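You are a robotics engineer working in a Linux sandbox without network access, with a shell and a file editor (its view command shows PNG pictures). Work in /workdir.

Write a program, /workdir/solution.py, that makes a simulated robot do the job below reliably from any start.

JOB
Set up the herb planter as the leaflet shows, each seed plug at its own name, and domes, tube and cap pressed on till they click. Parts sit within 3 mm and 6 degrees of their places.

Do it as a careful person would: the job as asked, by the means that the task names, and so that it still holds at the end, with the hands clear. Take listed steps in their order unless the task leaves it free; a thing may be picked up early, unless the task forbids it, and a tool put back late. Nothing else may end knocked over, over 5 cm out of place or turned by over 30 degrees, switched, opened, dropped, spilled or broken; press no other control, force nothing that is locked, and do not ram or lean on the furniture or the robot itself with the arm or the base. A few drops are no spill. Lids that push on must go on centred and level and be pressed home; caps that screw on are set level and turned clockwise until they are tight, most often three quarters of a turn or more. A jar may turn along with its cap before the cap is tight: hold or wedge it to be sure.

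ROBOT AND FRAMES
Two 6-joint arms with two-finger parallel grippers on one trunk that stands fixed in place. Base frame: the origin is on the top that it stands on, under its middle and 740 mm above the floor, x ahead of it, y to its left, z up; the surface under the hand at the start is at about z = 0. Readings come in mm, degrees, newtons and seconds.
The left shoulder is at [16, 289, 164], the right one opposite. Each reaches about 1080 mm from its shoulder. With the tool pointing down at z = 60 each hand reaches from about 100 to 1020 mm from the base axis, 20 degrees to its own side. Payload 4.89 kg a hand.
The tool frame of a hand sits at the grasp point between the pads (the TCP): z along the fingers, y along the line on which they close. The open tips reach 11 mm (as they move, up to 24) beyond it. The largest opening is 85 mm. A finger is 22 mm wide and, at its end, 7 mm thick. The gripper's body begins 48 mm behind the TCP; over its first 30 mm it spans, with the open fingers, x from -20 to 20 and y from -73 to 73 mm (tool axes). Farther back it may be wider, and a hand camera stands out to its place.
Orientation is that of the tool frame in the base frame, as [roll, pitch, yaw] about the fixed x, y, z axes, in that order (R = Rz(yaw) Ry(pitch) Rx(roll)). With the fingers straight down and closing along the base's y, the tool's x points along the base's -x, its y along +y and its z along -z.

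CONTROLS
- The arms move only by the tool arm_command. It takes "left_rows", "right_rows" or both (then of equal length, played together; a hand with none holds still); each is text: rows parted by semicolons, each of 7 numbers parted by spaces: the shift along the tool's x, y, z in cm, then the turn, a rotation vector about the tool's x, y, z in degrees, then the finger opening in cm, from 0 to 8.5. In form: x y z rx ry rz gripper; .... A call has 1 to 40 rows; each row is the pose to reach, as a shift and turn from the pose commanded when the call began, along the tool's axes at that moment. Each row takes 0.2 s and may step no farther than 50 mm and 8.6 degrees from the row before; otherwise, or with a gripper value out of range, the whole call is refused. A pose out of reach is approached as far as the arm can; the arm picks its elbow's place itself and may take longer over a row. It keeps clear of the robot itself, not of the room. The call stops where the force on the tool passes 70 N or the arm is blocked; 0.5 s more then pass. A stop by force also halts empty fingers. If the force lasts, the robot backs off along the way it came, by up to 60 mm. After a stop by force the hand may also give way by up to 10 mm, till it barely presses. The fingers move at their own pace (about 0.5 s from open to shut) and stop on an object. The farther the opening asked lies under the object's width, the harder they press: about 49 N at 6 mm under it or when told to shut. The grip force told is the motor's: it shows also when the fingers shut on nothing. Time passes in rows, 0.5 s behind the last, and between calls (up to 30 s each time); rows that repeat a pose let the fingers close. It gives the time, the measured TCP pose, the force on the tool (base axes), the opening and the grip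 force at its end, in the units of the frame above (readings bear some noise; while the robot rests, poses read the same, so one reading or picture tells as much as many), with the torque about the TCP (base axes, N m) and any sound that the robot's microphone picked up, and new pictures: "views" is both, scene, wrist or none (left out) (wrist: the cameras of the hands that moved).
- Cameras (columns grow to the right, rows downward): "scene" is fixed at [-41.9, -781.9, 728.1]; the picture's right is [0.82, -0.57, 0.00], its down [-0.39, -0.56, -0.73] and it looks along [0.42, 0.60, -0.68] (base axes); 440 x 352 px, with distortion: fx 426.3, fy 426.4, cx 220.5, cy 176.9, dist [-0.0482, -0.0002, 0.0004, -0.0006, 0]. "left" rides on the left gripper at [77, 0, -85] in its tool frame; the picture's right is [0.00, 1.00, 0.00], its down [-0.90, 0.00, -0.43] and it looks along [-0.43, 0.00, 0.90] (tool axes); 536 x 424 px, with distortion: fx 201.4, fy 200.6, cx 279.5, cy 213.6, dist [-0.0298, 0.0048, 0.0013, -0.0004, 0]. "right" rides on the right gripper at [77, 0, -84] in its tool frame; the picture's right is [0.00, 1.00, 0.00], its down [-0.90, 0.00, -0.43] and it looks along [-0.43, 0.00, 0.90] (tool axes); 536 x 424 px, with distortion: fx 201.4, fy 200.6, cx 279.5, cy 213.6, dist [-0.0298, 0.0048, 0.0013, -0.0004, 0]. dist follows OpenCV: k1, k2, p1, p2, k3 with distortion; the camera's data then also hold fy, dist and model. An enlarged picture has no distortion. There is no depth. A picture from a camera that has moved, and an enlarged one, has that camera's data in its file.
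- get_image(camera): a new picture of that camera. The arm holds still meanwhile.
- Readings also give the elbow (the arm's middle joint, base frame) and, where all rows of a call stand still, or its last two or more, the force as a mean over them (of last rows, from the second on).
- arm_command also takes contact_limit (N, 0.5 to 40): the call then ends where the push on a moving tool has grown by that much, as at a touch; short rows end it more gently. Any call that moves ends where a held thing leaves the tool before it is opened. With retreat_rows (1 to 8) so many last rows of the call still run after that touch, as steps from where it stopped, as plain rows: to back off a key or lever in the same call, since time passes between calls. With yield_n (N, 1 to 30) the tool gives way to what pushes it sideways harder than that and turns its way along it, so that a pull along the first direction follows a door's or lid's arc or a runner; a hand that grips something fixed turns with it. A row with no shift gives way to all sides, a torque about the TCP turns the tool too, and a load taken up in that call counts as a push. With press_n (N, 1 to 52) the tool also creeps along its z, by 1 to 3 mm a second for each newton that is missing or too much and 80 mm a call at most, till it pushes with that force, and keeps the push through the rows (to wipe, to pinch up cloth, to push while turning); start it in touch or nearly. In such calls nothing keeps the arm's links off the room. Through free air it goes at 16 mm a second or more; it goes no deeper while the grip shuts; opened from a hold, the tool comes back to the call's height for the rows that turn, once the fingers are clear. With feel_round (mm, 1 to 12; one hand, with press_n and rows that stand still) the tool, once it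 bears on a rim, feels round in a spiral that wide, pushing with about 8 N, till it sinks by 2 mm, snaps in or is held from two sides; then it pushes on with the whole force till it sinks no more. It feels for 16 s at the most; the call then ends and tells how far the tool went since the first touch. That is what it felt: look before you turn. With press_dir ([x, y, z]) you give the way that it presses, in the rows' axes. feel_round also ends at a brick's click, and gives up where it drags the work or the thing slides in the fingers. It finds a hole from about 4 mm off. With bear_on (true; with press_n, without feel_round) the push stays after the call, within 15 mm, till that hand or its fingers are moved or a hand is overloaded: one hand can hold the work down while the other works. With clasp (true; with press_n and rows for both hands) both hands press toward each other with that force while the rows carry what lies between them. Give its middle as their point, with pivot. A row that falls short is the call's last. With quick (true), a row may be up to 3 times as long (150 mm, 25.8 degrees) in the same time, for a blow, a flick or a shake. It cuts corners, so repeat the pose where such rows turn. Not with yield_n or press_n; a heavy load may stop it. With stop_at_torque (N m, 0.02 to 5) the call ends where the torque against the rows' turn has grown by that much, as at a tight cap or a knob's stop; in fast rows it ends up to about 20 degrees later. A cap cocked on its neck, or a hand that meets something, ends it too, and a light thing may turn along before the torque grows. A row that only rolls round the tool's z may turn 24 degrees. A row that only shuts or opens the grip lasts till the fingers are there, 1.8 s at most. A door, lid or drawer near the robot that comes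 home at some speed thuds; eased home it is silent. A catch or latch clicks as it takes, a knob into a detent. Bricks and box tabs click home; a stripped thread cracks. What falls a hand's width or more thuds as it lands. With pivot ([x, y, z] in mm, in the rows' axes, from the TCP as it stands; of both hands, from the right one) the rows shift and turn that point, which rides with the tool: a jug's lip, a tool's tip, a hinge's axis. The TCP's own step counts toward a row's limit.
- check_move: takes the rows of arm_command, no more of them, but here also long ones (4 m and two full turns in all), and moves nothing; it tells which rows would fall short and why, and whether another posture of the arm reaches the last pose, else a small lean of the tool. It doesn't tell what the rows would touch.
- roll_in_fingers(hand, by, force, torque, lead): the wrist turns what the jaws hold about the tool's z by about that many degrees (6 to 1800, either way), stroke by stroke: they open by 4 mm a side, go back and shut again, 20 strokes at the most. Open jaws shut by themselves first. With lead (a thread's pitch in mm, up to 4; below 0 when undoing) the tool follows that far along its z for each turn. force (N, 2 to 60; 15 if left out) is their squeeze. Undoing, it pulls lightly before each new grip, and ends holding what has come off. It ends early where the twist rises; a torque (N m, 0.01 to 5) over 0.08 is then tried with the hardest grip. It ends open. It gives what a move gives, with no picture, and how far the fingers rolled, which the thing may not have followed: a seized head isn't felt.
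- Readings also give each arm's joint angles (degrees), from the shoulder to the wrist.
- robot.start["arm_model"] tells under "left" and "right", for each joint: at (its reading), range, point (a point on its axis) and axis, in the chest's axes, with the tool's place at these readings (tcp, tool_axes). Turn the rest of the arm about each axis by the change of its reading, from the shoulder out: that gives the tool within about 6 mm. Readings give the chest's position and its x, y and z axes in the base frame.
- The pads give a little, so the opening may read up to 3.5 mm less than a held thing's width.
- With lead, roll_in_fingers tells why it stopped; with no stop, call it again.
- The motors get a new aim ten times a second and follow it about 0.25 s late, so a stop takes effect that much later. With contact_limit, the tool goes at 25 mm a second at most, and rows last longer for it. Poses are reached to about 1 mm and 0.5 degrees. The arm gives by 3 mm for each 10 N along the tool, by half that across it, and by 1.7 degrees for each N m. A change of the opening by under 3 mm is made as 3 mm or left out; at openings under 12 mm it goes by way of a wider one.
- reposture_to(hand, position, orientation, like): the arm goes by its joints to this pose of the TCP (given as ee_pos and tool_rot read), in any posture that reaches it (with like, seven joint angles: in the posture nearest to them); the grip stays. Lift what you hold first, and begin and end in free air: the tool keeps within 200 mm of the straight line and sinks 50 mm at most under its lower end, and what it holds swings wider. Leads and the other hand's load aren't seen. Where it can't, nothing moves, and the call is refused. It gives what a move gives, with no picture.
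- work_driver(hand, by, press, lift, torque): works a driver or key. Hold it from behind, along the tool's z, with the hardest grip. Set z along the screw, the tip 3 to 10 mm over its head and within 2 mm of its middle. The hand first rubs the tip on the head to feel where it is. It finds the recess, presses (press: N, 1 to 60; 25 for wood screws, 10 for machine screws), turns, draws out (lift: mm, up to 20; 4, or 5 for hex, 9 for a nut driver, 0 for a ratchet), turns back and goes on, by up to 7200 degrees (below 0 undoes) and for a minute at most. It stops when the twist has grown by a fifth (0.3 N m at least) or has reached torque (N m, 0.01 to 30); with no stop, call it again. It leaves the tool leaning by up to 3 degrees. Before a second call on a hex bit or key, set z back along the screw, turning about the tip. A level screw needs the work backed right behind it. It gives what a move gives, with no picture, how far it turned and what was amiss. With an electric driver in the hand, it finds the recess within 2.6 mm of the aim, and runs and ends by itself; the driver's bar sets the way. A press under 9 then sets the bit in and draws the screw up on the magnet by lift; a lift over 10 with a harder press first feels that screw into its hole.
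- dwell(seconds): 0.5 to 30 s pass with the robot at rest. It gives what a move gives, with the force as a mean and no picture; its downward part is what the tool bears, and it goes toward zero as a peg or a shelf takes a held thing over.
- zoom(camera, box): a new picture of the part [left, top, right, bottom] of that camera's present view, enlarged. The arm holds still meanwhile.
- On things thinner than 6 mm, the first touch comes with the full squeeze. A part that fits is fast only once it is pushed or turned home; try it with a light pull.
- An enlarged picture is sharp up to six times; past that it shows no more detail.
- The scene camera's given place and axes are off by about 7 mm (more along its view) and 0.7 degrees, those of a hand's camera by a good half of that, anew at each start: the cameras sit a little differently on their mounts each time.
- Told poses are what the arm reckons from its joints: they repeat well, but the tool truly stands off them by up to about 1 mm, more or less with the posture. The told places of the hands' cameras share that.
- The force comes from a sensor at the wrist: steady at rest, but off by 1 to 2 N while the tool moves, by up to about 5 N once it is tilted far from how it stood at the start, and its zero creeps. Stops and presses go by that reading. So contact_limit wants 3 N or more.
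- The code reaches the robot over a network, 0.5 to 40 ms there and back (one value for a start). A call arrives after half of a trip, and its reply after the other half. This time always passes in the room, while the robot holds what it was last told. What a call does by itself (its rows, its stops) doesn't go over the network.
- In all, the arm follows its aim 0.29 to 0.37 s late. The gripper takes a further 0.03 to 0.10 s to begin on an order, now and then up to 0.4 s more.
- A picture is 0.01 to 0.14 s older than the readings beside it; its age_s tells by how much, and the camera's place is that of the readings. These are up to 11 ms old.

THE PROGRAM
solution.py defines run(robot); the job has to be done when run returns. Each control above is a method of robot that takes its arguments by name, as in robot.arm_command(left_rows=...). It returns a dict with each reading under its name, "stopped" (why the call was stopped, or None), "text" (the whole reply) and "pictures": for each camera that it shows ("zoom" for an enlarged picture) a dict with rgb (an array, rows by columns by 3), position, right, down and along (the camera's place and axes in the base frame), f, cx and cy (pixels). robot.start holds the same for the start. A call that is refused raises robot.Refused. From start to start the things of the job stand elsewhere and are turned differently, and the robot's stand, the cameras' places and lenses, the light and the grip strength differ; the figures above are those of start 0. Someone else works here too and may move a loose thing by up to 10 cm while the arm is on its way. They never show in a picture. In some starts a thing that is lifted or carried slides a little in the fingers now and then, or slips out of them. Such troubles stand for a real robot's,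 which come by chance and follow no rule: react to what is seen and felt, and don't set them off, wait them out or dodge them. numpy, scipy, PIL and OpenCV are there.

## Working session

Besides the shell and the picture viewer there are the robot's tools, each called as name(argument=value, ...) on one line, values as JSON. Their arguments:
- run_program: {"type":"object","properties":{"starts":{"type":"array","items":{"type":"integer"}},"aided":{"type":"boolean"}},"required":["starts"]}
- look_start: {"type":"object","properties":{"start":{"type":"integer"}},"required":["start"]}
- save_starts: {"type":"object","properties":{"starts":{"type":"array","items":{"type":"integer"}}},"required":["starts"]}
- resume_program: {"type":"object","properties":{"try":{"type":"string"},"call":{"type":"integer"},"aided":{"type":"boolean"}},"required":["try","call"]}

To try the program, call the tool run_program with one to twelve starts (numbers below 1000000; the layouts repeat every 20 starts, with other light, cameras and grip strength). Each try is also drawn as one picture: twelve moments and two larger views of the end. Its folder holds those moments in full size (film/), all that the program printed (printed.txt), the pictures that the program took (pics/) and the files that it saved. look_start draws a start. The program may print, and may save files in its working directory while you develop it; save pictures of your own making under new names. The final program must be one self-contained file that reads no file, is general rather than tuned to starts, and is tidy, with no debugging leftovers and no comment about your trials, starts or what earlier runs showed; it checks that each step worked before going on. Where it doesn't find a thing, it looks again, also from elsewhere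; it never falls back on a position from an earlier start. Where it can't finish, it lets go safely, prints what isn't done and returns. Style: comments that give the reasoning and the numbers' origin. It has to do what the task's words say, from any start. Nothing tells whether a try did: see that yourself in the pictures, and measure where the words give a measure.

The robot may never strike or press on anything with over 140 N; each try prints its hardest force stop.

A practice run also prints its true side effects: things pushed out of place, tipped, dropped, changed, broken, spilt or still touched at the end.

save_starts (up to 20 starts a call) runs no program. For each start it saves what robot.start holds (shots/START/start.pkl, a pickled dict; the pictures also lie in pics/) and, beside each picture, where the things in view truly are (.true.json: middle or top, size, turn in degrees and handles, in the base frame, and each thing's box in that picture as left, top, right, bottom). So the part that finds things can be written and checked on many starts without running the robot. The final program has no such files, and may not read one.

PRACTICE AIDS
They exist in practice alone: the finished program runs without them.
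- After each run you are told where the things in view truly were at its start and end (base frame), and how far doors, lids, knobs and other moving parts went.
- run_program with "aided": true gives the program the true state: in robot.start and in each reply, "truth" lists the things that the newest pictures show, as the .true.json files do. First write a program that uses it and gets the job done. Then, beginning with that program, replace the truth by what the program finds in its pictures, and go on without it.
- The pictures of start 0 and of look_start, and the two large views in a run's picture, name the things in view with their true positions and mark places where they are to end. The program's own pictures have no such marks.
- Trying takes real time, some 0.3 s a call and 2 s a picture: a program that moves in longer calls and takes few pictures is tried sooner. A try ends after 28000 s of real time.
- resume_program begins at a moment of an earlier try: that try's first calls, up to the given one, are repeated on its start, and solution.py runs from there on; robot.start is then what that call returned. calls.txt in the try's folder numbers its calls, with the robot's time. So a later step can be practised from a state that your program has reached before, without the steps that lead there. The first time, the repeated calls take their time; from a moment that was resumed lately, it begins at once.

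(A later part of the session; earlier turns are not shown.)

View /workdir/pics/a.png

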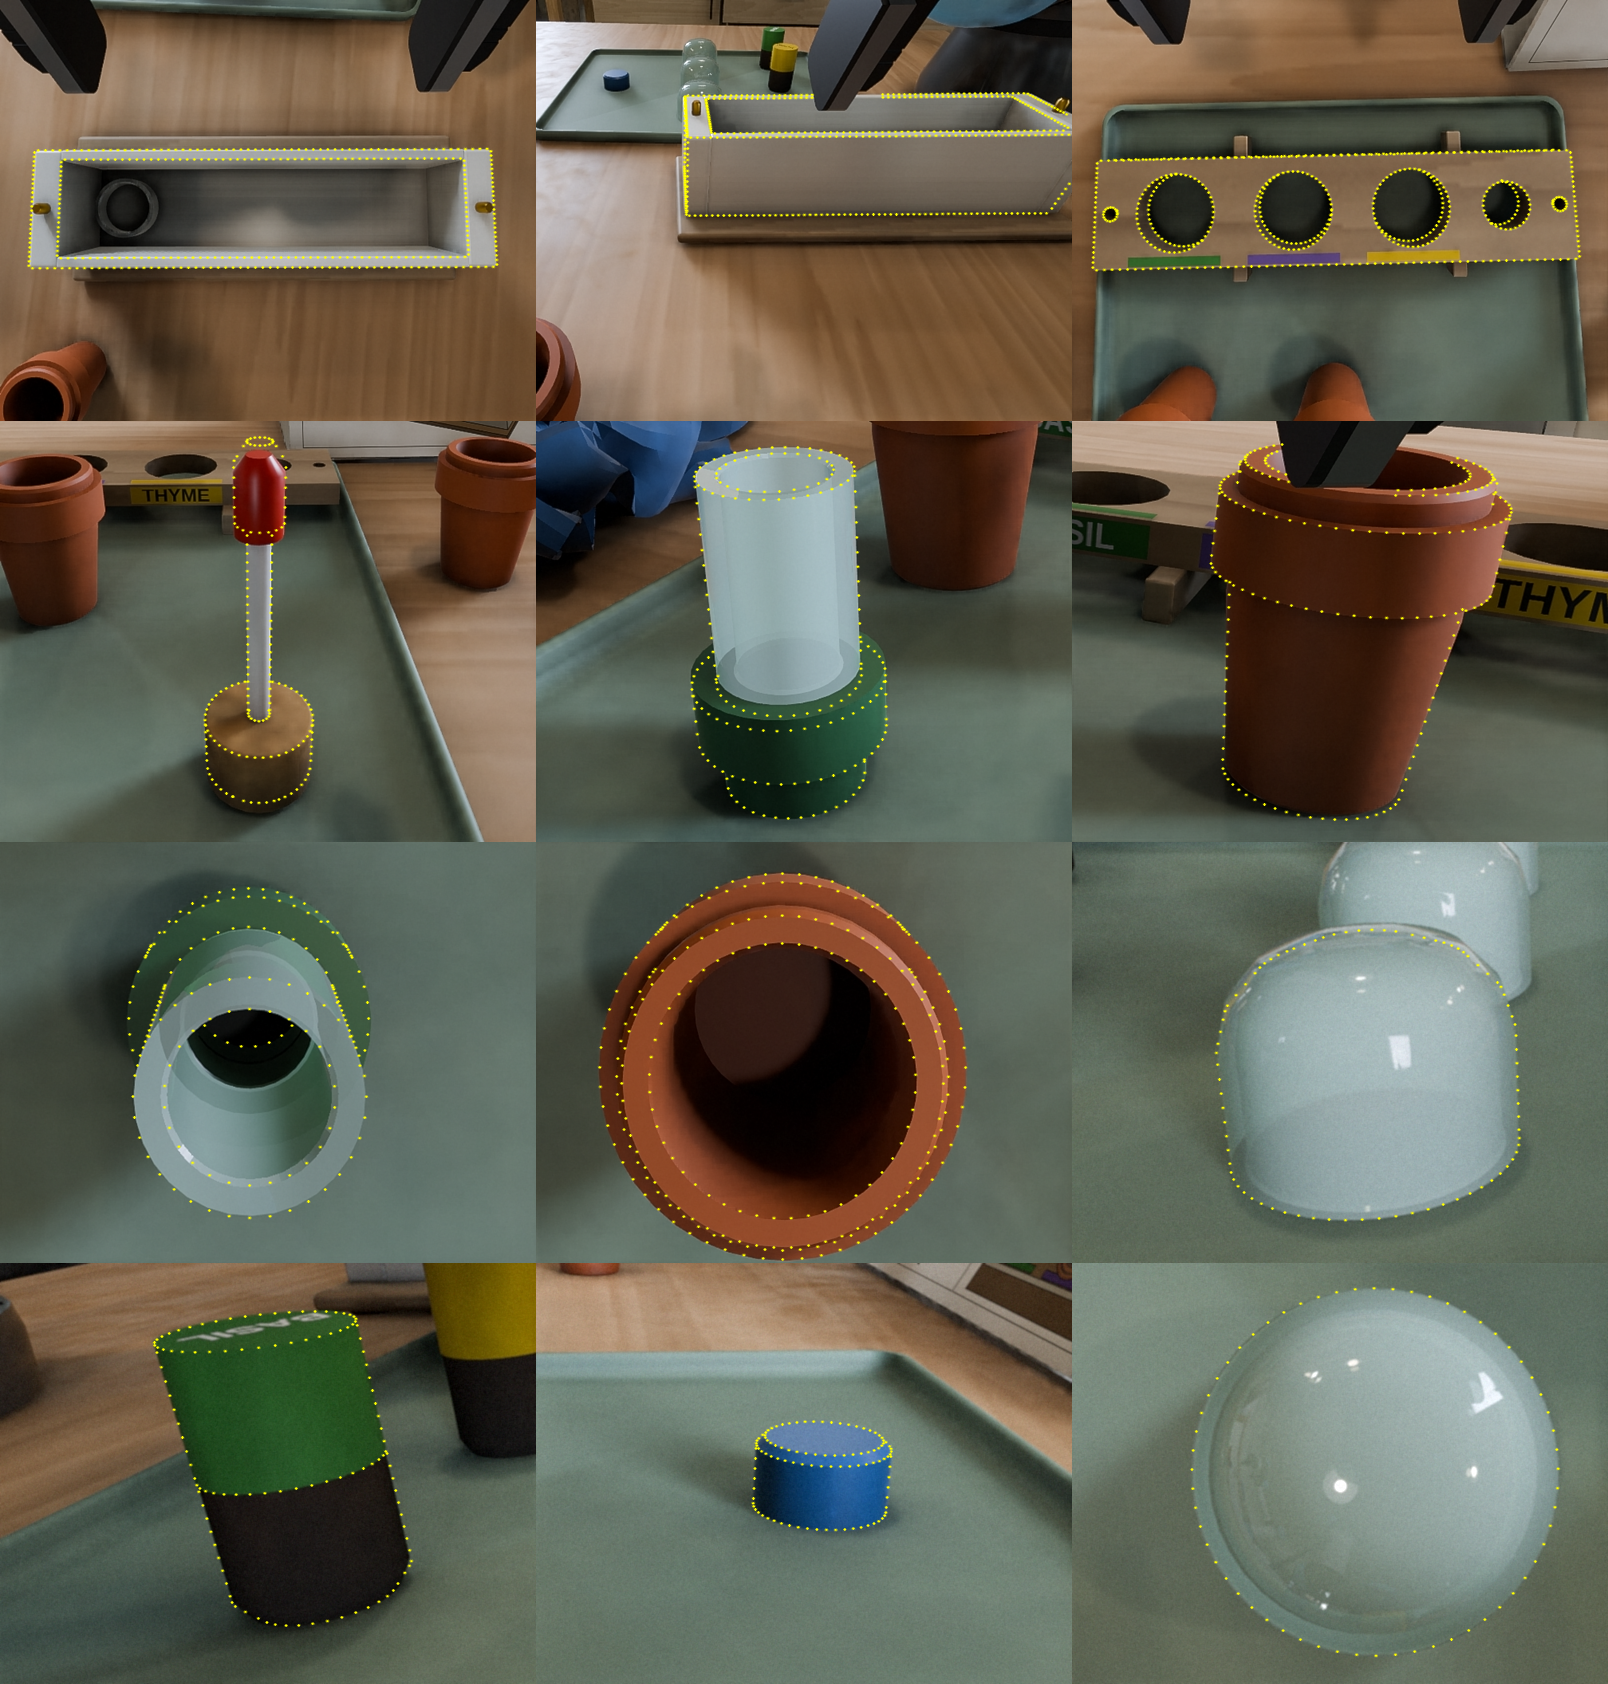

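```bash
cd /workdir && ls && ls src dev runs && cat src/00_head.py src/10_shapes.py
```

```text
dev
lay.py
mont.py
pics
runs
shots
solution.py
src
start0
tile.py
dev:
aided.py
base.py
col.py
ex1.py
ex2.py
ex3.py
f1.py
meas.py
t.py

runs:
002_start1
003_start0
004_start0
005_start7
006_start7
007_start7
008_start7
009_start7
010_start0
010_start1
010_start14
010_start18
010_start2
010_start4

src:
00_head.py
10_shapes.py
20_vision.py
"""Sets up the herb planter in the leaflet's order: float, deck, three cups, three seed plugs,
three domes, tube, cap.

Every part is found by its colour in a picture of a hand camera and then measured by fitting
the outline of its shape to the picture's edges. The same fit calibrates the cameras, tells how
a part lies in the fingers and checks each step. Lengths are in mm, angles in degrees, forces
in N; poses are 4 x 4 matrices, in the base frame unless said otherwise.
"""
import itertools

import cv2
import numpy as np
from scipy import ndimage
from scipy.spatial.transform import Rotation

# ------------------------------------------------------------------------------- geometry

X, Y, UP = np.eye(3)


def unit(v):
    return v / (np.linalg.norm(v, axis=-1, keepdims=True) + 1e-12)


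def turn(vector):
    """Rotation matrix of a rotation vector in degrees."""
    return cv2.Rodrigues(np.radians(np.asarray(vector, float)))[0]


def turn_of(matrix):
    return Rotation.from_matrix(matrix).as_rotvec(degrees=True)


def pose(position=(0, 0, 0), rotation=np.eye(3)):
    result = np.eye(4)
    result[:3, :3], result[:3, 3] = rotation, position
    return result


def inverse(p):
    return pose(-p[:3, :3].T @ p[:3, 3], p[:3, :3].T)


def apply(p, points):
    return np.asarray(points, float) @ p[:3, :3].T + p[:3, 3]


def shifted(p, by):
    return pose(p[:3, 3] + by, p[:3, :3])


def nudged(p, x, about=(0, 0, 0)):
    """The pose shifted by x[:3] and turned by x[3:] about one of its own points."""
    centre, rotation = apply(p, about), turn(x[3:6])
    return pose(centre + x[:3] - rotation @ centre, rotation) @ p


def heading(v):
    return np.degrees(np.arctan2(v[1], v[0]))


def angle(a, b):
    return np.degrees(np.arccos(np.clip(unit(a) @ unit(b), -1, 1)))


def wrap(degrees, middle=0.0, period=360.0):
    return (degrees - middle + period / 2) % period - period / 2 + middle


def swing(a, b):
    """The least rotation that takes direction a to direction b."""
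    axis = np.cross(a, b)
    if np.linalg.norm(axis) < 1e-9:
        axis = np.cross(a, X if abs(a[0]) < 0.9 else Y)
    return turn(unit(axis) * angle(a, b))


def apart(a, b):
    """Distance of two points as seen from above."""
    return float(np.hypot(a[0] - b[0], a[1] - b[1]))


# --------------------------------------------------------------------------------- shapes
# All sizes are the kit's own, measured on enlarged pictures. A shape's origin is the middle
# of its foot and its z points up when it stands as in the leaflet.

class Shape:
    """Points on a solid's edges (for the outline) and on its faces (for the colours)."""

    def __init__(self, height, radius):
        self.height, self.radius = height, radius
        self.middle = np.array([0, 0, height / 2])
        self.reach = float(np.hypot(radius, height / 2))
        self.edges = np.zeros((0, 4, 3))  # point, tangent and the normals of the two faces
        self.sharp = np.zeros(0, bool)    # a blunt edge shows only as part of the silhouette
        self.skin = np.zeros((0, 2, 3))   # point and normal
        self.colours = np.zeros(0, "U8")

    def add_edges(self, points, tangent, normal_a, normal_b, sharp=True):
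        new = np.stack(np.broadcast_arrays(points, tangent, normal_a, normal_b), 1)
        self.edges = np.concatenate([self.edges, new])
        self.sharp = np.append(self.sharp, np.full(len(new), sharp))

    def add_skin(self, points, normal, colour):
        self.skin = np.concatenate([self.skin, np.stack(np.broadcast_arrays(points, normal), 1)])
        self.colours = np.append(self.colours, np.full(len(points), colour))

    def add_line(self, a, b, normal_a, normal_b, pitch=4.0):
        a, b = np.array(a, float), np.array(b, float)
        count = max(2, round(np.linalg.norm(b - a) / pitch))
        along = (np.arange(count)[:, None] + 0.5) / count
        self.add_edges(a + along * (b - a), unit(b - a), normal_a, normal_b)

    def add_rectangle(self, half_x, half_y, z, face, outward=1):
        for s in (-1, 1):
            self.add_line((-half_x, s * half_y, z), (half_x, s * half_y, z), face, outward * s * Y)
            self.add_line((s * half_x, -half_y, z), (s * half_x, half_y, z), face, outward * s * X, 2.5)

    def outline(self, eye):
        """Points and tangents of the edges that face an eye given in the shape's frame."""
        view = eye - self.edges[:, 0]
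        a, b = ((view * self.edges[:, k]).sum(1) > 0 for k in (2, 3))
        shown = (a != b) | (a & self.sharp)
        return self.edges[shown, 0], self.edges[shown, 1]


def spokes(count, phase=0.0):
    a = (np.arange(count) + phase) * 2 * np.pi / count
    return np.stack([np.cos(a), np.sin(a), 0 * a], 1)


class Turned(Shape):
    """A round part. Its section runs anticlockwise: (radius, height, colour up to the next)."""
    CELLS = 4  # per mm, in the raster of the section

    def __init__(self, *section):
        corners = np.array([s[:2] for s in section], float)
        super().__init__(corners[:, 1].max(), corners[:, 0].max())
        self.corners = corners
        sides = np.roll(corners, -1, 0) - corners
        normals = unit(sides[:, ::-1] * [1, -1])
        for k, (r, z, colour) in enumerate(section):
            before, after, length = normals[k - 1], normals[k], np.linalg.norm(sides[k])
            convex = before[0] * after[1] - before[1] * after[0] > -1e-6
            painted = colour != section[k - 1][2]
            if r > 0 and (convex or painted):
                out = spokes(int(np.clip(3 * r, 16, 60)))
                self.add_edges(r * out + z * UP, np.cross(UP, out), before[0] * out + before[1] * UP,
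                               after[0] * out + after[1] * UP, painted or before @ after < 0.75)
            if after[0] > 0.2:  # an outer wall: its silhouette is one of 48 lines up the wall
                out, count = spokes(48), max(1, round(length / 2.5))
                for t in (np.arange(count) + 0.5) / count:
                    at = corners[k] + t * sides[k]
                    faces = [after[0] * spokes(48, s) + after[1] * UP for s in (-0.5, 0.5)]
                    self.add_edges(at[0] * out + at[1] * UP, unit(sides[k, 0] * out + sides[k, 1] * UP),
                                   *faces, sharp=False)
            count = max(1, round(length / 6))
            for t in (np.arange(count) + 0.5) / count:
                at = corners[k] + t * sides[k]
                if at[0] > 0 and length > 2:
                    out = spokes(max(5, round(at[0])), t)
                    self.add_skin(at[0] * out + at[1] * UP, after[0] * out + after[1] * UP, colour)
        raster = np.zeros((int(self.CELLS * self.height) + 3, int(self.CELLS * self.radius) + 3), np.uint8)
        cv2.fillPoly(raster, [np.round(corners * self.CELLS).astype(np.int32) + [0, 1]], 1)
        self.raster = cv2.erode(raster, np.ones((5, 5), np.uint8)) > 0  # so that no edge hides itself

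    def contains(self, p):
        row = np.clip(p[..., 2] * self.CELLS + 1.5, 0, self.raster.shape[0] - 1)
        column = np.minimum(np.hypot(p[..., 0], p[..., 1]) * self.CELLS + 0.5, self.raster.shape[1] - 1)
        return self.raster[row.astype(int), column.astype(int)]


CUP_HOLES = (-84.0, -22.0, 40.0)  # along the deck, from its middle
WELL = 90.0                       # the float's well, and the tube's hole above it
PIN = 118.0                       # the trough's two pins and their holes in the deck


class Deck(Shape):
    HOLES = [(x, 20.1) for x in CUP_HOLES] + [(WELL, 12.3), (-PIN, 3.6), (PIN, 3.6)]

    def __init__(self):
        super().__init__(12.0, 129.0)
        self.add_rectangle(126, 28, 12, UP)
        self.add_rectangle(126, 28, 0, -UP)
        for x, r in self.HOLES:
            out = spokes(int(np.clip(2.5 * r, 16, 48)))
            for z, face in ((12, UP), (0, -UP)):
                self.add_edges(r * out + [x, 0, z], np.cross(UP, out), face, -out)
        grid = np.array(list(itertools.product(np.linspace(-123, 123, 31), (-25, -12, 0, 12, 25), [6])))
        for face in (UP, -UP):
            self.add_skin(grid[self.contains(grid)] + 6 * face, face, "wood")

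    @staticmethod
    def label(hole):
        """Points on the coloured strip that carries a cup hole's name."""
        return np.array([(hole + x, -24.5, 12) for x in range(-20, 21, 4)], float)

    def contains(self, p):
        solid = np.all(np.abs(p - self.middle) < (125.5, 27.5, 5.5), -1)
        for x, r in self.HOLES:
            solid &= np.hypot(p[..., 0] - x, p[..., 1]) > r + 0.5
        return solid


class Trough(Shape):
    FLOOR, WELL_TOP, WELL_RADII = 16.0, 36.0, (16.5, 19.5)

    def __init__(self):
        super().__init__(70.0, 135.0)
        self.add_rectangle(126, 32, 69.5, UP)  # the rim's edges are slightly rounded
        self.add_rectangle(111, 26.7, 69.5, UP, outward=-1)
        self.add_rectangle(126, 32, 8, -UP)    # where the walls stand on the plinth
        for sx, sy in itertools.product((-1, 1), repeat=2):
            self.add_line((sx * 125.7, sy * 31.7, 10), (sx * 125.7, sy * 31.7, 68), sx * X, sy * Y)
        for s in (-1, 1):
            self.add_skin(np.linspace((-122, s * 29.3, 70), (122, s * 29.3, 70), 32), UP, "white")
            self.add_skin(np.linspace((s * 122, -22, 70), (s * 122, 22, 70), 6), UP, "white")
            self.add_skin(np.linspace((-128, s * 47, 8), (128, s * 47, 8), 26), UP, "wood")

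    def contains(self, p):
        x, y, z = np.abs(p[..., 0]), np.abs(p[..., 1]), p[..., 2]
        return (x < 125.2) & (y < 31.2) & (z < 69) & ((x > 111.5) | (y > 27.2) | (z < self.FLOOR - 1))


def plug_shape(colour):
    return Turned((0, 0, "dark"), (10.5, 0, "dark"), (13.5, 4, "dark"), (13.5, 26, colour),
                  (13.5, 50, colour), (0, 50, colour))


DECK, TROUGH = Deck(), Trough()
FLOAT = Turned((0, 0, "cork"), (13.5, 0, "cork"), (15, 2, "cork"), (15, 18, "cork"), (3, 19, "white"),
               (3, 78, "red"), (6, 78, "red"), (6, 93, "red"), (3, 98, "red"), (0, 98, "red"))
CUP = Turned((0, 0, "clay"), (16.5, 0, "clay"), (20, 42, "clay"), (23.5, 42, "clay"), (23.5, 56, "clay"),
             (20.6, 56, "clay"), (20.6, 60, "clay"), (19.8, 61, "clay"), (16.4, 61, "clay"),
             (15, 22, "clay"), (0, 22, "clay"))
DOME = Turned((21.3, 0, "glass"), (23.8, 0, "glass"), (23.8, 20, "glass"), (22, 26, "glass"),
              (16.8, 31.7, "glass"), (9.1, 35.2, "glass"), (0, 36.5, "glass"), (0, 34, "glass"),
              (15, 30, "glass"), (21.3, 20, "glass"))
TUBE = Turned((8.5, 0, "pine"), (12, 0, "pine"), (12, 10, "pine"), (16, 10, "pine"), (16, 20, "pine"),
              (12, 20, "glass"), (12, 56, "glass"), (8.8, 56, "glass"))
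CAP = Turned((12.5, 0, "blue"), (15.5, 0, "blue"), (15.5, 15, "blue"), (13.6, 17, "blue"),
             (0, 17, "blue"), (0, 9, "blue"), (12.5, 9, "blue"))
PLUGS = {"green": plug_shape("green"), "purple": plug_shape("purple"), "yellow": plug_shape("yellow")}


def tip_length(opening):
    """How far the fingertips reach beyond the TCP: they swing on 57 mm links, from 11 to 24 mm."""
    return float(np.sqrt(57.15 ** 2 - (opening / 2 - 5) ** 2) - 32.4)


class Gripper:
    """The fingers and their linkage as a solid in the tool frame."""
    middle, reach = np.array([0, 0, -30.0]), 105.0

    def __init__(self, opening):
        self.half, self.tip = opening / 2, tip_length(opening)

    def boxes(self):
        """Low and high corners, for the side y > 0: pad, finger, linkage and body."""
        half, tip = self.half, self.tip
        return np.array([[(-11.5, half, tip - 40), (11.5, half + 8, tip + 0.5)],
                         [(-8, half + 7, tip - 40), (8, half + 15, tip - 4)],
                         [(-15, half, tip - 60), (15, half + 27, tip - 38)],
                         [(-20, max(half - 28, 0), tip - 85), (20, half + 32, tip - 46)],
                         [(-20, 0, -80), (20, 65, -48)]])

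    def contains(self, p):
        x, y, z = np.abs(p[..., 0]), np.abs(p[..., 1]), p[..., 2]
        solid = np.zeros(x.shape, bool)
        for low, high in self.boxes():
            solid |= (x < high[0]) & (y > low[1] - 0.7) & (y < high[1]) & (z > low[2]) & (z < high[2])
        return solid
```

```bash
cd /workdir && cat src/20_vision.py dev/t.py dev/f1.py
```

```text
# ---------------------------------------------------------------------- fitting outlines

class View:
    """An enlarged (so undistorted) picture of a hand camera, with the hand's pose."""

    def __init__(self, picture, tool, opening, correction):
        self.rgb, self.f = picture["rgb"], picture["f"]
        self.centre = np.array([picture["cx"], picture["cy"]])
        axes = np.array([picture["right"], picture["down"], picture["along"]]).T
        self.camera = pose(picture["position"], axes) @ correction
        self.tool, self.gripper = tool, Gripper(opening)
        # In logarithms a step between two surfaces is as high in the shade as in the light.
        # Hue counts more than brightness because shadows leave it nearly unchanged.
        r, g, b = cv2.split(np.log(cv2.GaussianBlur(self.rgb.astype(np.float32), (0, 0), 1.0) + 25))
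        self.shades = cv2.merge([(r + g + b) / 3, 1.5 * (r - g), (r + g) / 2 - b])
        self.painted = {}

    def pixels(self, in_camera):
        return in_camera[..., :2] / np.maximum(in_camera[..., 2:], 1.0) * self.f + self.centre

    def project(self, points):
        return self.pixels(apply(inverse(self.camera), points))

    def on_plane(self, pixels, z):
        """Where the rays through these pixels meet the level plane at height z."""
        flat = (np.asarray(pixels, float) - self.centre) / self.f
        rays = np.concatenate([flat, np.ones_like(flat[..., :1])], -1) @ self.camera[:3, :3].T
        return self.camera[:3, 3] + rays * (z - self.camera[2, 3]) / np.minimum(rays[..., 2:], -1e-3)

    def within(self, pixels, margin=2):
        size = np.array(self.rgb.shape[1::-1])
        return np.all((pixels > margin) & (pixels < size - 1 - margin), -1)

    def sees(self, points, solids=()):
        """Which points lie in the picture, hidden neither by the hand nor by a (shape, pose)."""
        seen = self.within(self.project(points))
        rays = unit(self.camera[:3, 3] - points)
        for shape, p in [(self.gripper, self.tool), *solids]:
            start, way = apply(inverse(p), points), rays @ p[:3, :3]
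            nearest = ((shape.middle - start) * way).sum(1)
            half = shape.reach ** 2 - ((start + nearest[:, None] * way - shape.middle) ** 2).sum(1)
            cut = np.flatnonzero(seen & (half > 0))
            half = np.sqrt(half[cut])
            first = np.maximum(nearest[cut] - half, 0.7)
            steps = np.linspace(first, np.clip(nearest[cut] + half, first, first + 170), 70, axis=1)
            seen[cut] = ~shape.contains(start[cut, None] + steps[..., None] * way[cut, None]).any(1)
        return seen

    def steps_across(self, pixels, normals, reach):
        """Offsets (pixels) and strengths (0 to 1) of the edges met along the normals."""
        offsets = np.arange(-reach - 2, reach + 3.0)
        along = normals[:, ::-1] * [1, -1]
        lines = pixels[:, None] + offsets[:, None] * normals[:, None]
        strips = [sample(self.shades, lines + s * along[:, None]) for s in (-2, 0, 2)]
        mean = sum(strips) / 3
        slope = np.linalg.norm(mean[:, 2:] - mean[:, :-2], axis=2) / 2
        askew = np.linalg.norm(strips[2] - strips[0], axis=2)[:, 2:-2] / 4
        left, mid, right = slope[:, :-2], slope[:, 1:-1], slope[:, 2:]
        peak = (mid > left) & (mid >= right)
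        fraction = np.where(peak, (right - left) / (2 * np.maximum(2 * mid - left - right, 1e-9)), 0)
        grain = np.percentile(mid, 30)
        height = np.maximum(mid - askew - grain, 0)
        return offsets[2:-2] + fraction, peak * height / (height + 2 * grain + 0.004)


def sample(image, pixels):
    """Bilinear values at a two-dimensional array of pixel places."""
    return cv2.remap(image, pixels.astype(np.float32), None, cv2.INTER_LINEAR, borderMode=cv2.BORDER_REPLICATE)


class Outlines:
    """The visible outline points of a model, the edges near them and how the points move with
    the model's parameters x. model(x) lists (view, shape, pose); all offsets are in mm."""

    def __init__(self, model, x, free, reach, hiders):
        now = model(x)
        varied = [model(x + 0.02 * np.eye(len(x))[k]) for k in free]
        slopes, sizes, found = [], [], []
        for n, (view, shape, p) in enumerate(now):
            points, tangents = shape.outline(apply(inverse(p), view.camera[:3, 3]))
            solids = [(s, q) for v, s, q in now if v is view] + hiders(view)
            seen = view.sees(apply(p, points), solids)
            if not seen.any():
                continue
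            points, tangents = points[seen], tangents[seen]
            pixels = view.project(apply(p, points))
            normals = unit(view.project(apply(p, points + 0.1 * tangents)) - pixels)[:, ::-1] * [1, -1]
            size = apply(inverse(view.camera) @ p, points)[:, 2] / view.f
            offset, strength = view.steps_across(pixels, normals, int(np.clip(reach / size.mean(), 4, 70)))
            best = np.argsort(-strength, axis=1)[:, :8]
            found.append([np.take_along_axis(a, best, 1) for a in (offset * size[:, None], strength)])
            moves = [((view.project(apply(v[n][2], points)) - pixels) * normals).sum(1) for v in varied]
            slopes.append(np.reshape(moves, (len(free), len(points))).T * size[:, None] / 0.02)
            sizes.append(size)
        self.count = sum(map(len, sizes))
        if self.count:
            self.slopes, self.pixel = np.concatenate(slopes), np.concatenate(sizes)
            self.offset, self.strength = np.concatenate(found, axis=1)

    def nearest(self, moved, width):
        """For each point, its best edge's offset and how well that edge backs it."""
        width = np.maximum(width, 0.8 * self.pixel)[:, None]
        backing = self.strength * np.exp(-0.5 * ((self.offset - moved[:, None]) / width) ** 2)
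        rows, best = np.arange(self.count), backing.argmax(1)
        return self.offset[rows, best], backing[rows, best]

    def search(self, x, spread, reach):
        """The step that lays most points on edges, by narrowing random search: parts have
        several rims close together, on which a descent alone would settle wrongly."""
        random = np.random.default_rng(0)
        steps = random.normal(size=(1200, len(x))) * spread
        steps[0] = 0
        for width in np.geomspace(reach / 5, max(0.2, 0.8 * self.pixel.mean()), 5):
            grid = np.linspace(-reach - 2 * width, reach + 2 * width, int(4 * reach / width) + 9)
            table = (self.strength[..., None]
                     * np.exp(-0.5 * ((self.offset[..., None] - grid) / width) ** 2)).max(1)
            cells = np.clip((steps @ self.slopes.T - grid[0]) / (grid[1] - grid[0]) + 0.5, 0, len(grid) - 1)
            score = table[np.arange(self.count), cells.astype(int)].mean(1)
            elite = steps[np.argsort(0.002 * (((x + steps) / spread) ** 2).sum(1) - score)[:30]]
            firmness = self.slopes.T @ self.slopes / (self.count * width ** 2) * len(x) + np.diag(4 / spread ** 2)
            jitter = random.normal(size=(600, len(x))) @ np.linalg.cholesky(np.linalg.inv(firmness)).T
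            steps = np.concatenate([elite, np.repeat(elite, 20, 0) + jitter])
        return elite[0]

    def descend(self, x, spread):
        """The least-squares step onto the nearest edges, held back by the expected spread."""
        step = np.zeros(len(x))
        for width in (0.5, 0.4, 0.3, 0.25, 0.25, 0.25):
            offset, backing = self.nearest(self.slopes @ step, width)
            weighted = self.slopes.T * backing / np.maximum(0.5, self.pixel) ** 2
            step = np.linalg.solve(weighted @ self.slopes + np.diag(1 / spread ** 2),
                                   weighted @ offset - x / spread ** 2)
        return step


def fit(model, spread, reach, hiders=lambda view: []):
    """Parameters that lay the model's outlines on the pictures' edges, and the match (0 to 1).

    They are expected within about `spread` of zero (0 fixes one); edges are sought up to
    `reach` mm away. hiders(view) lists other solids that may stand before the model."""
    spread = np.asarray(spread, float)
    free, x = np.flatnonzero(spread), np.zeros(len(spread))
    for scale in (1.0, 0.35, 0.0, 0.0):
        span = max(scale * reach, 1.5)
        outlines = Outlines(model, x, free, span, hiders)
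        if outlines.count < 20:
            return x, 0.0
        step = (outlines.search(x[free] * scale, spread[free] * scale, span) if scale
                else outlines.descend(x[free], spread[free]))
        x[free] += step
    return x, float(outlines.nearest(outlines.slopes @ step, 0.3)[1].mean())


def fit_pose(views, shape, guess, spread, reach, hiders=lambda view: []):
    """One shape's pose near a guess; spread is for its shift and turn along the base axes."""
    x, match = fit(lambda x: [(v, shape, nudged(guess, x, shape.middle)) for v in views], spread, reach, hiders)
    return nudged(guess, x, shape.middle), match


import glob,pickle,json,time,sys
import numpy as np
np.set_printoptions(precision=2,suppress=True,linewidth=170)
for f in sorted(glob.glob('/workdir/src/*.py')): exec(compile(open(f).read(),f,'exec'))
MOUNT0=pose([76.5,0.4,-84],np.array([[0,1,0],[-0.9027,0,-0.4303],[-0.4303,0,0.9027]]).T)
def vfile(f,opening=85,corr=np.eye(4)):
    c=json.load(open(f+'.json')); c['rgb']=cv2.imread(f+'.png')[:,:,::-1].copy()
    cam=pose(c['position'],np.array([c['right'],c['down'],c['along']]).T)
    return View(c,cam@inverse(MOUNT0),opening,corr)
def vlog(l,corr=np.eye(4)): return View(l['pic'],pose(l['p'],l['R']),l['w'],corr)
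SH={'herb trough':TROUGH,'cork float':FLOAT,'oak pot deck':DECK,'seed cup':CUP,'basil seed plug':PLUGS['green'],'chives seed plug':PLUGS['purple'],'thyme seed plug':PLUGS['yellow'],'seed dome':DOME,'water level tube':TUBE,'filler cap':CAP}
def tpose(t):
    sh=SH[t['name']]; z=t['foot_top_z'][0] if not t['tilt'] else t['centre'][2]-sh.height/2
    return pose([*t['centre'][:2],z],turn(UP*t['yaw']))
def draw(v,items,sc=1,hid=[],txt=None,col=(0,255,255)):
    im=cv2.resize(v.rgb[:,:,::-1],None,fx=sc,fy=sc,interpolation=cv2.INTER_CUBIC if sc>=1 else cv2.INTER_AREA).copy()
    for sh,p in items:
        P=apply(p,sh.outline(apply(inverse(p),v.camera[:3,3]))[0]); P=P[v.sees(P,list(items)+hid)]
        for u in (v.project(P)+0.5)*sc-0.5: cv2.circle(im,tuple(int(round(a*16)) for a in u),12 if sc>=1 else 4,col,-1,cv2.LINE_AA,4)
    im=im[::-1,::-1].copy()
    if txt: cv2.putText(im,txt,(3,14),0,0.45,(255,255,255),1)
    return im
def tile(ims,cols,out='/workdir/pics/a.png'):
    h=max(i.shape[0] for i in ims); w=max(i.shape[1] for i in ims)
    M=np.zeros((h*((len(ims)+cols-1)//cols),w*cols,3),np.uint8)
    for k,i in enumerate(ims): M[k//cols*h:k//cols*h+i.shape[0],k%cols*w:k%cols*w+i.shape[1]]=i
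    cv2.imwrite(out,M)
exec(open('/workdir/dev/t.py').read())
D='runs/004_start0/pics/'; ims=[]
for f,sh,p,yaw in [('005',TROUGH,[320,-151,0],6),('014',TROUGH,[264,-218,0],7),('018',DECK,[503,155,16],-89),('027',FLOAT,[309,72,4],0),('029',TUBE,[307,222,4],0),('030',CUP,[398,156,4],0),('034',TUBE,[307,222,4],0),('036',CUP,[398,156,4],0),('041',DOME,[392,-503,4],0),('042',PLUGS['green'],[297,-508,4],0),('043',CAP,[488,-418,4],0),('047',DOME,[388,-423,4],0)]:
    v=vfile(D+f+'_zoom'); t=time.time(); g=pose(p,turn(UP*yaw))
    q,m=fit_pose([v],sh,g,[4,4,4,.5,.5,1*(sh in(DECK,TROUGH))],10)
    print(f,q[:3,3]-p,turn_of(q[:3,:3]@g[:3,:3].T),round(m,2),round(time.time()-t,2)); ims.append(draw(v,[(sh,q)],1))
tile(ims,3)
```

```bash
cd /workdir && cat dev/aided.py
```

```text
import numpy as np, cv2, pickle
from scipy.spatial.transform import Rotation as Rot
def Rz(a): return Rot.from_euler('z',a,degrees=True).as_matrix()
def Rdown(yaw,lean=0): return Rz(yaw)@Rot.from_euler('y',lean,degrees=True).as_matrix()@np.diag([-1.,1,-1])
CAMP=np.array([77,0,-84.5]); a_=np.radians(25.5)
CAMR=np.array([[0,1,0],[-np.cos(a_),0,-np.sin(a_)],[-np.sin(a_),0,np.cos(a_)]]).T
def tip(w): return 11+np.sqrt(57.15**2-(w/2-5)**2)-43.4
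LOG=[]
class Arm:
    def __init__(s,robot,name):
        s.r=robot; s.n=name; s.last=robot.start; s.g=85; s.yaw=0; s.lean=0; s.cp=s.p; s.cR=s.R
    @property
    def p(s): return np.array(s.last[s.n+'_ee_pos'],float)
    @property
    def R(s): return Rot.from_euler('xyz',s.last[s.n+'_tool_rot'],degrees=True).as_matrix()
    def say(s,tag):
        l=s.last
        extra={k:(v[:60] if 'as much as' in str(v) else v) for k,v in l.items() if not k.startswith(('left_','right_','left joints','right joints','chest','stopped in')) and k not in('text','t','pictures','truth') and v}
        print(' ',tag,l['t'],l[s.n+'_ee_pos'],l[s.n+'_tool_rot'],'F',l[s.n+'_ft_force'],'w',l[s.n+'_width'],l[s.n+'_grip_force'],extra)
    def go(s,p=None,yaw=None,g=None,step=35,hold=0,tag=None,lean=None,**kw):
        p=s.cp if p is None else np.array(p,float); yaw=s.yaw if yaw is None else yaw
        if lean is not None: s.lean=lean
        if abs(yaw-s.yaw)>160:
            s.go((p+s.p)/2,(yaw+s.yaw)/2)
        if g is not None: s.g=g
        R=Rdown(yaw,s.lean)
        d=s.cR.T@(p-s.cp); rv=Rot.from_matrix(s.cR.T@R).as_rotvec(degrees=True)
        n=int(max(1,np.ceil(np.linalg.norm(d)/step),np.ceil(np.linalg.norm(rv)/8.2)))
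        n=min(n,40-hold)
        rows=[' '.join('%.3f'%v for v in [*(d*min(1,k/n)/10),*(rv*min(1,k/n)),s.g/10]) for k in range(1,n+1+hold)]
        if 'press_n' in kw and s.lean: kw['press_dir']=list(s.cR.T@[0,0,-1.])
        s.last=s.r.arm_command(**{s.n+'_rows':';'.join(rows)},**kw); s.yaw=yaw; s.cR=R
        if s.last['stopped'] or 'press_n' in kw: s.cp=np.array([*p[:2],s.p[2]])
        else: s.cp=p+0.2*(s.p-p)
        if np.linalg.norm(s.cp-s.p)>2: print('OFF',s.cp-s.p); assert np.linalg.norm(s.cp-s.p)<25; s.cp=s.p
        if tag or 'heard' in s.last or s.last['stopped'] or any(w in s.last['text'] for w in('sound','heard','click','thud')): s.say(tag)
        return s.last
    def fine(s,p,yaw=None): s.go(p,yaw,hold=2)
    def zoom(s,P,half,tag):
        p,R=s.p,s.R; c=p+R@CAMP; q=(R@CAMR).T@(np.array(P,float)-c)
        x=q[:2]/q[2]; r2=x@x; x=x*(1-0.0298*r2+0.0048*r2*r2)
        u,v=279.5+201.4*x[0],213.6+200.6*x[1]
        w=min(267,max(44.7,half*201.4/q[2])); h=w*424/536
        u=np.clip(u,w,536-w); v=np.clip(v,h,424-h)
        z=s.r.zoom(camera=s.n,box=[int(round(t)) for t in (u-w,v-h,u+w,v+h)])
        LOG.append(dict(tag=tag,arm=s.n,pic=z['pictures']['zoom'],truth=z.get('truth'),p=p,R=R,w=s.last[s.n+'_width']))
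        return z
    def truth(s,tag):
        z=s.r.get_image(camera=s.n)
        LOG.append(dict(tag=tag,arm=s.n,pic=z['pictures'][s.n],truth=z.get('truth'),p=s.p,R=s.R,w=s.last[s.n+'_width']))
        t=z['truth']
        return t['things'] if isinstance(t,dict) else t
def wrap(a,c=0,m=360): return (a-c+m/2)%m-m/2+c
# name, arm, dia, tip height over foot, seat x, expected foot z, press
JOBS=[('cork float','left',12,76,90,16,0),('oak pot deck','left',56,3,0,69,0)]+[('seed cup','left',47,43,x,41,0) for x in(-84,-22,40)]+\
 [(n+' seed plug','right',27,38,x,60,0) for n,x in(('basil',-84),('chives',-22),('thyme',40))]+[('seed dome','right',48,5,x,96,1) for x in(-84,-22,40)]+\
 [('water level tube','left',24,24,90,73,1),('filler cap','right',31,3,90,117,1)]
HOME={'left':[360,200,340],'right':[360,-420,340]}
PARK={'left':[400,600,340],'right':[400,-620,340]}
def run(robot):
    try: work(robot)
    finally: pickle.dump(LOG,open('log.pkl','wb'))
def work(robot):
    A={n:Arm(robot,n) for n in HOME}
    for n,a in A.items():
        a.go([*a.p[:2],350]); a.go(HOME[n],hold=1); a.zoom([*HOME[n][:2],0],330,'survey')
    A['right'].go(PARK['right']); L=A['left']; L.go([380,-90,340],hold=1); L.zoom([360,-90,0],330,'survey')
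    T=[t for t in L.truth('mid') if t['name']=='herb trough'][0]
    prev=L
    for name,an,dia,th,sx,fz,press in JOBS:
        a=A[an]; print(name)
        if a is not prev: prev.go([420,prev.cp[1],300]); prev.go(PARK[prev.n],0,lean=0)
        prev=a
        for st in (HOME[an],[380,-90,340]):
            a.go(st,0,g=85,lean=0)
            c=[t for t in a.truth('find') if t['name']==name and t['foot_top_z'][0]<25]
            if c: break
        o=c[0]; yaw=0
        if 'deck' in name:
            yaw=wrap(o['yaw'],-20,180)
            if not -195<wrap(yaw+T['yaw']-o['yaw'],-40)<115: yaw=wrap(yaw+180,-20)
        elif np.linalg.norm(np.subtract(o['centre'],T['centre'])[:2])<180:
            q=Rz(-T['yaw'])@np.subtract(o['centre'],T['centre'])
            yaw=wrap(T['yaw']+(90 if abs(q[0])<140 else 0),0,180)
        for k in range(3):
            foot=o['centre'][2]-o['size'][2]/2 if 'deck' in name else o['foot_top_z'][0]
            rel=np.subtract(o['centre'][:2],[60,420 if an=='left' else -420]); lean=0
            if np.linalg.norm(rel)<275: yaw=np.degrees(np.arctan2(rel[1],rel[0]))+(20 if an=='right' else -20)
            if np.linalg.norm(rel)<275: lean=np.clip(np.degrees(np.arcsin((290-np.linalg.norm(rel))/266)),12,33)
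            off=-Rdown(yaw,lean)[:,2]*tip(dia)
            gp=np.array([*o['centre'][:2],foot+th])+off
            a.go([*gp[:2],190],yaw,lean=lean); a.go([*gp[:2],max(o['foot_top_z'][1]+50,100)],hold=1)
            a.zoom(o['centre'],150 if 'deck' in name else 60,'hover '+name)
            c=[t for t in a.truth('check') if t['name']==name and t['foot_top_z'][0]<25]
            if not c or min(np.linalg.norm(np.subtract(t['centre'],o['centre'])) for t in c)>2:
                a.go([max(330,gp[0]),gp[1],330],0,lean=0); c=[t for t in a.truth('check') if t['name']==name and t['foot_top_z'][0]<25]
                o2=min(c,key=lambda t:np.linalg.norm(np.subtract(t['centre'],o['centre'])))
                print('MOVED',o['centre'],o2['centre']); o=o2; continue
            break
        a.go(g=min(85,dia+20))
        a.go(gp+[0,0,12],step=20); a.go(gp,step=5,contact_limit=5); a.zoom(o['centre'],150 if 'deck' in name else 60,'pre '+name)
        a.go(g=max(0,dia-(3 if 'plug' in name else 8 if 'dome' in name else 13)),tag='grip'); w0=a.last[an+'_width']
        mid=np.array([0,0,o['centre'][2]-gp[2]])
        a.zoom(a.p+mid,150 if 'deck' in name else 55,'gripped '+name)
        hz=(125 if name in('oak pot deck','seed cup') or 'plug' in name else 95 if 'float' in name else 148)+th+tip(dia)
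        a.go([*gp[:2],max(hz,120+th+tip(dia))],step=25,tag='lift')
        for k in range(3):
            py=wrap(yaw+T['yaw']-o['yaw'],-40) if 'deck' in name else wrap(T['yaw'],-55 if an=='left' else 55,180)
            s=np.array(T['centre'])+Rz(T['yaw'])@[sx,0,0]-Rdown(py,lean)[:,2]*tip(dia)
            if k==0 and np.linalg.norm(rel)<290: a.go([340,gp[1],a.cp[2]])
            a.go([*s[:2],a.p[2]],py,lean=lean); a.fine([*s[:2],hz],py)
            T2=[t for t in a.truth('over '+name) if t['name']=='herb trough']
            if not T2:
                a.go([380,-90,340],0,lean=0); T2=[t for t in a.truth('over '+name) if t['name']=='herb trough']
            T2=T2[0]
            if T2['centre']==T['centre'] and T2['yaw']==T['yaw']: break
            print('TROUGH MOVED',T['centre'],T2['centre']); T=T2
        a.zoom(a.p+mid,150 if 'deck' in name else 55,'held '+name)
        a.zoom([*(s+a.R@[35,0,0])[:2],80],110,'target '+name)
        print('   in hand',[(np.round(a.R.T@(t['centre']-a.p)-Rdown(yaw,lean).T@(o['centre']-gp),1),t['tilt']) for t in LOG[-1]['truth'] if t['name']==name and t['centre'][2]>120])
        if a.last[an+'_width']<w0-4.5 or a.last[an+'_grip_force']<3:
            a.say('LOST'); a.go([380,-90,340],0,g=85,lean=0); print([t for t in a.truth('lost') if t['name']==name]); return
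        ez=fz+th+off[2]
        a.go([*s[:2],ez-12],step=5,contact_limit=4,tag='touch')
        fzf=lambda: round(a.p[2]-th-off[2],1)
        print('   foot',fzf()); snap=False
        if press:
            a.go(hold=4,press_n=8,tag='press8');  print('   foot',fzf()); snap='heard' in a.last
            if fzf()>{96:99,73:80,117:128}[fz] and not snap:
                a.go(hold=3,press_n=10,feel_round=3,tag='feel');  print('   foot',fzf()); snap='heard' in a.last
            if not snap:
                a.go(hold=4,press_n=15,tag='press15');  print('   foot',fzf()); snap='heard' in a.last
            a.go(hold=3,press_n=2,tag='ease')
        a.go(g=min(85,dia+14),tag='open')
        if press:
            xy=(a.p-(-a.cR[:,2]*tip(dia)))[:2]; top={96:134,73:134,117:140}[fz]
            a.go([*a.cp[:2],185]); a.cp=a.p; a.go([*xy,top+40],g=0,lean=0,hold=2)
            a.go([*xy,top+10],step=4,contact_limit=4,tag='top touch')
            for f in (10,20,30,40,50):
                if snap: break
                a.go(hold=4,press_n=f,tag='press%d'%f); snap='heard' in a.last
            a.go(hold=3,press_n=2,tag='ease')
            a.go([*xy,200],g=85); a.cp=a.p
        a.go([*s[:2],200],hold=1); a.zoom([*s[:2],90],70,'done '+name)
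        print('   ->',[(t['centre'],t['foot_top_z'],t['tilt']) for t in a.truth('after '+name) if t['name']==name and np.linalg.norm(np.subtract(t['centre'],s)[:2])<30], s.round(1))
    prev.go(HOME[prev.n],0,lean=0)
```

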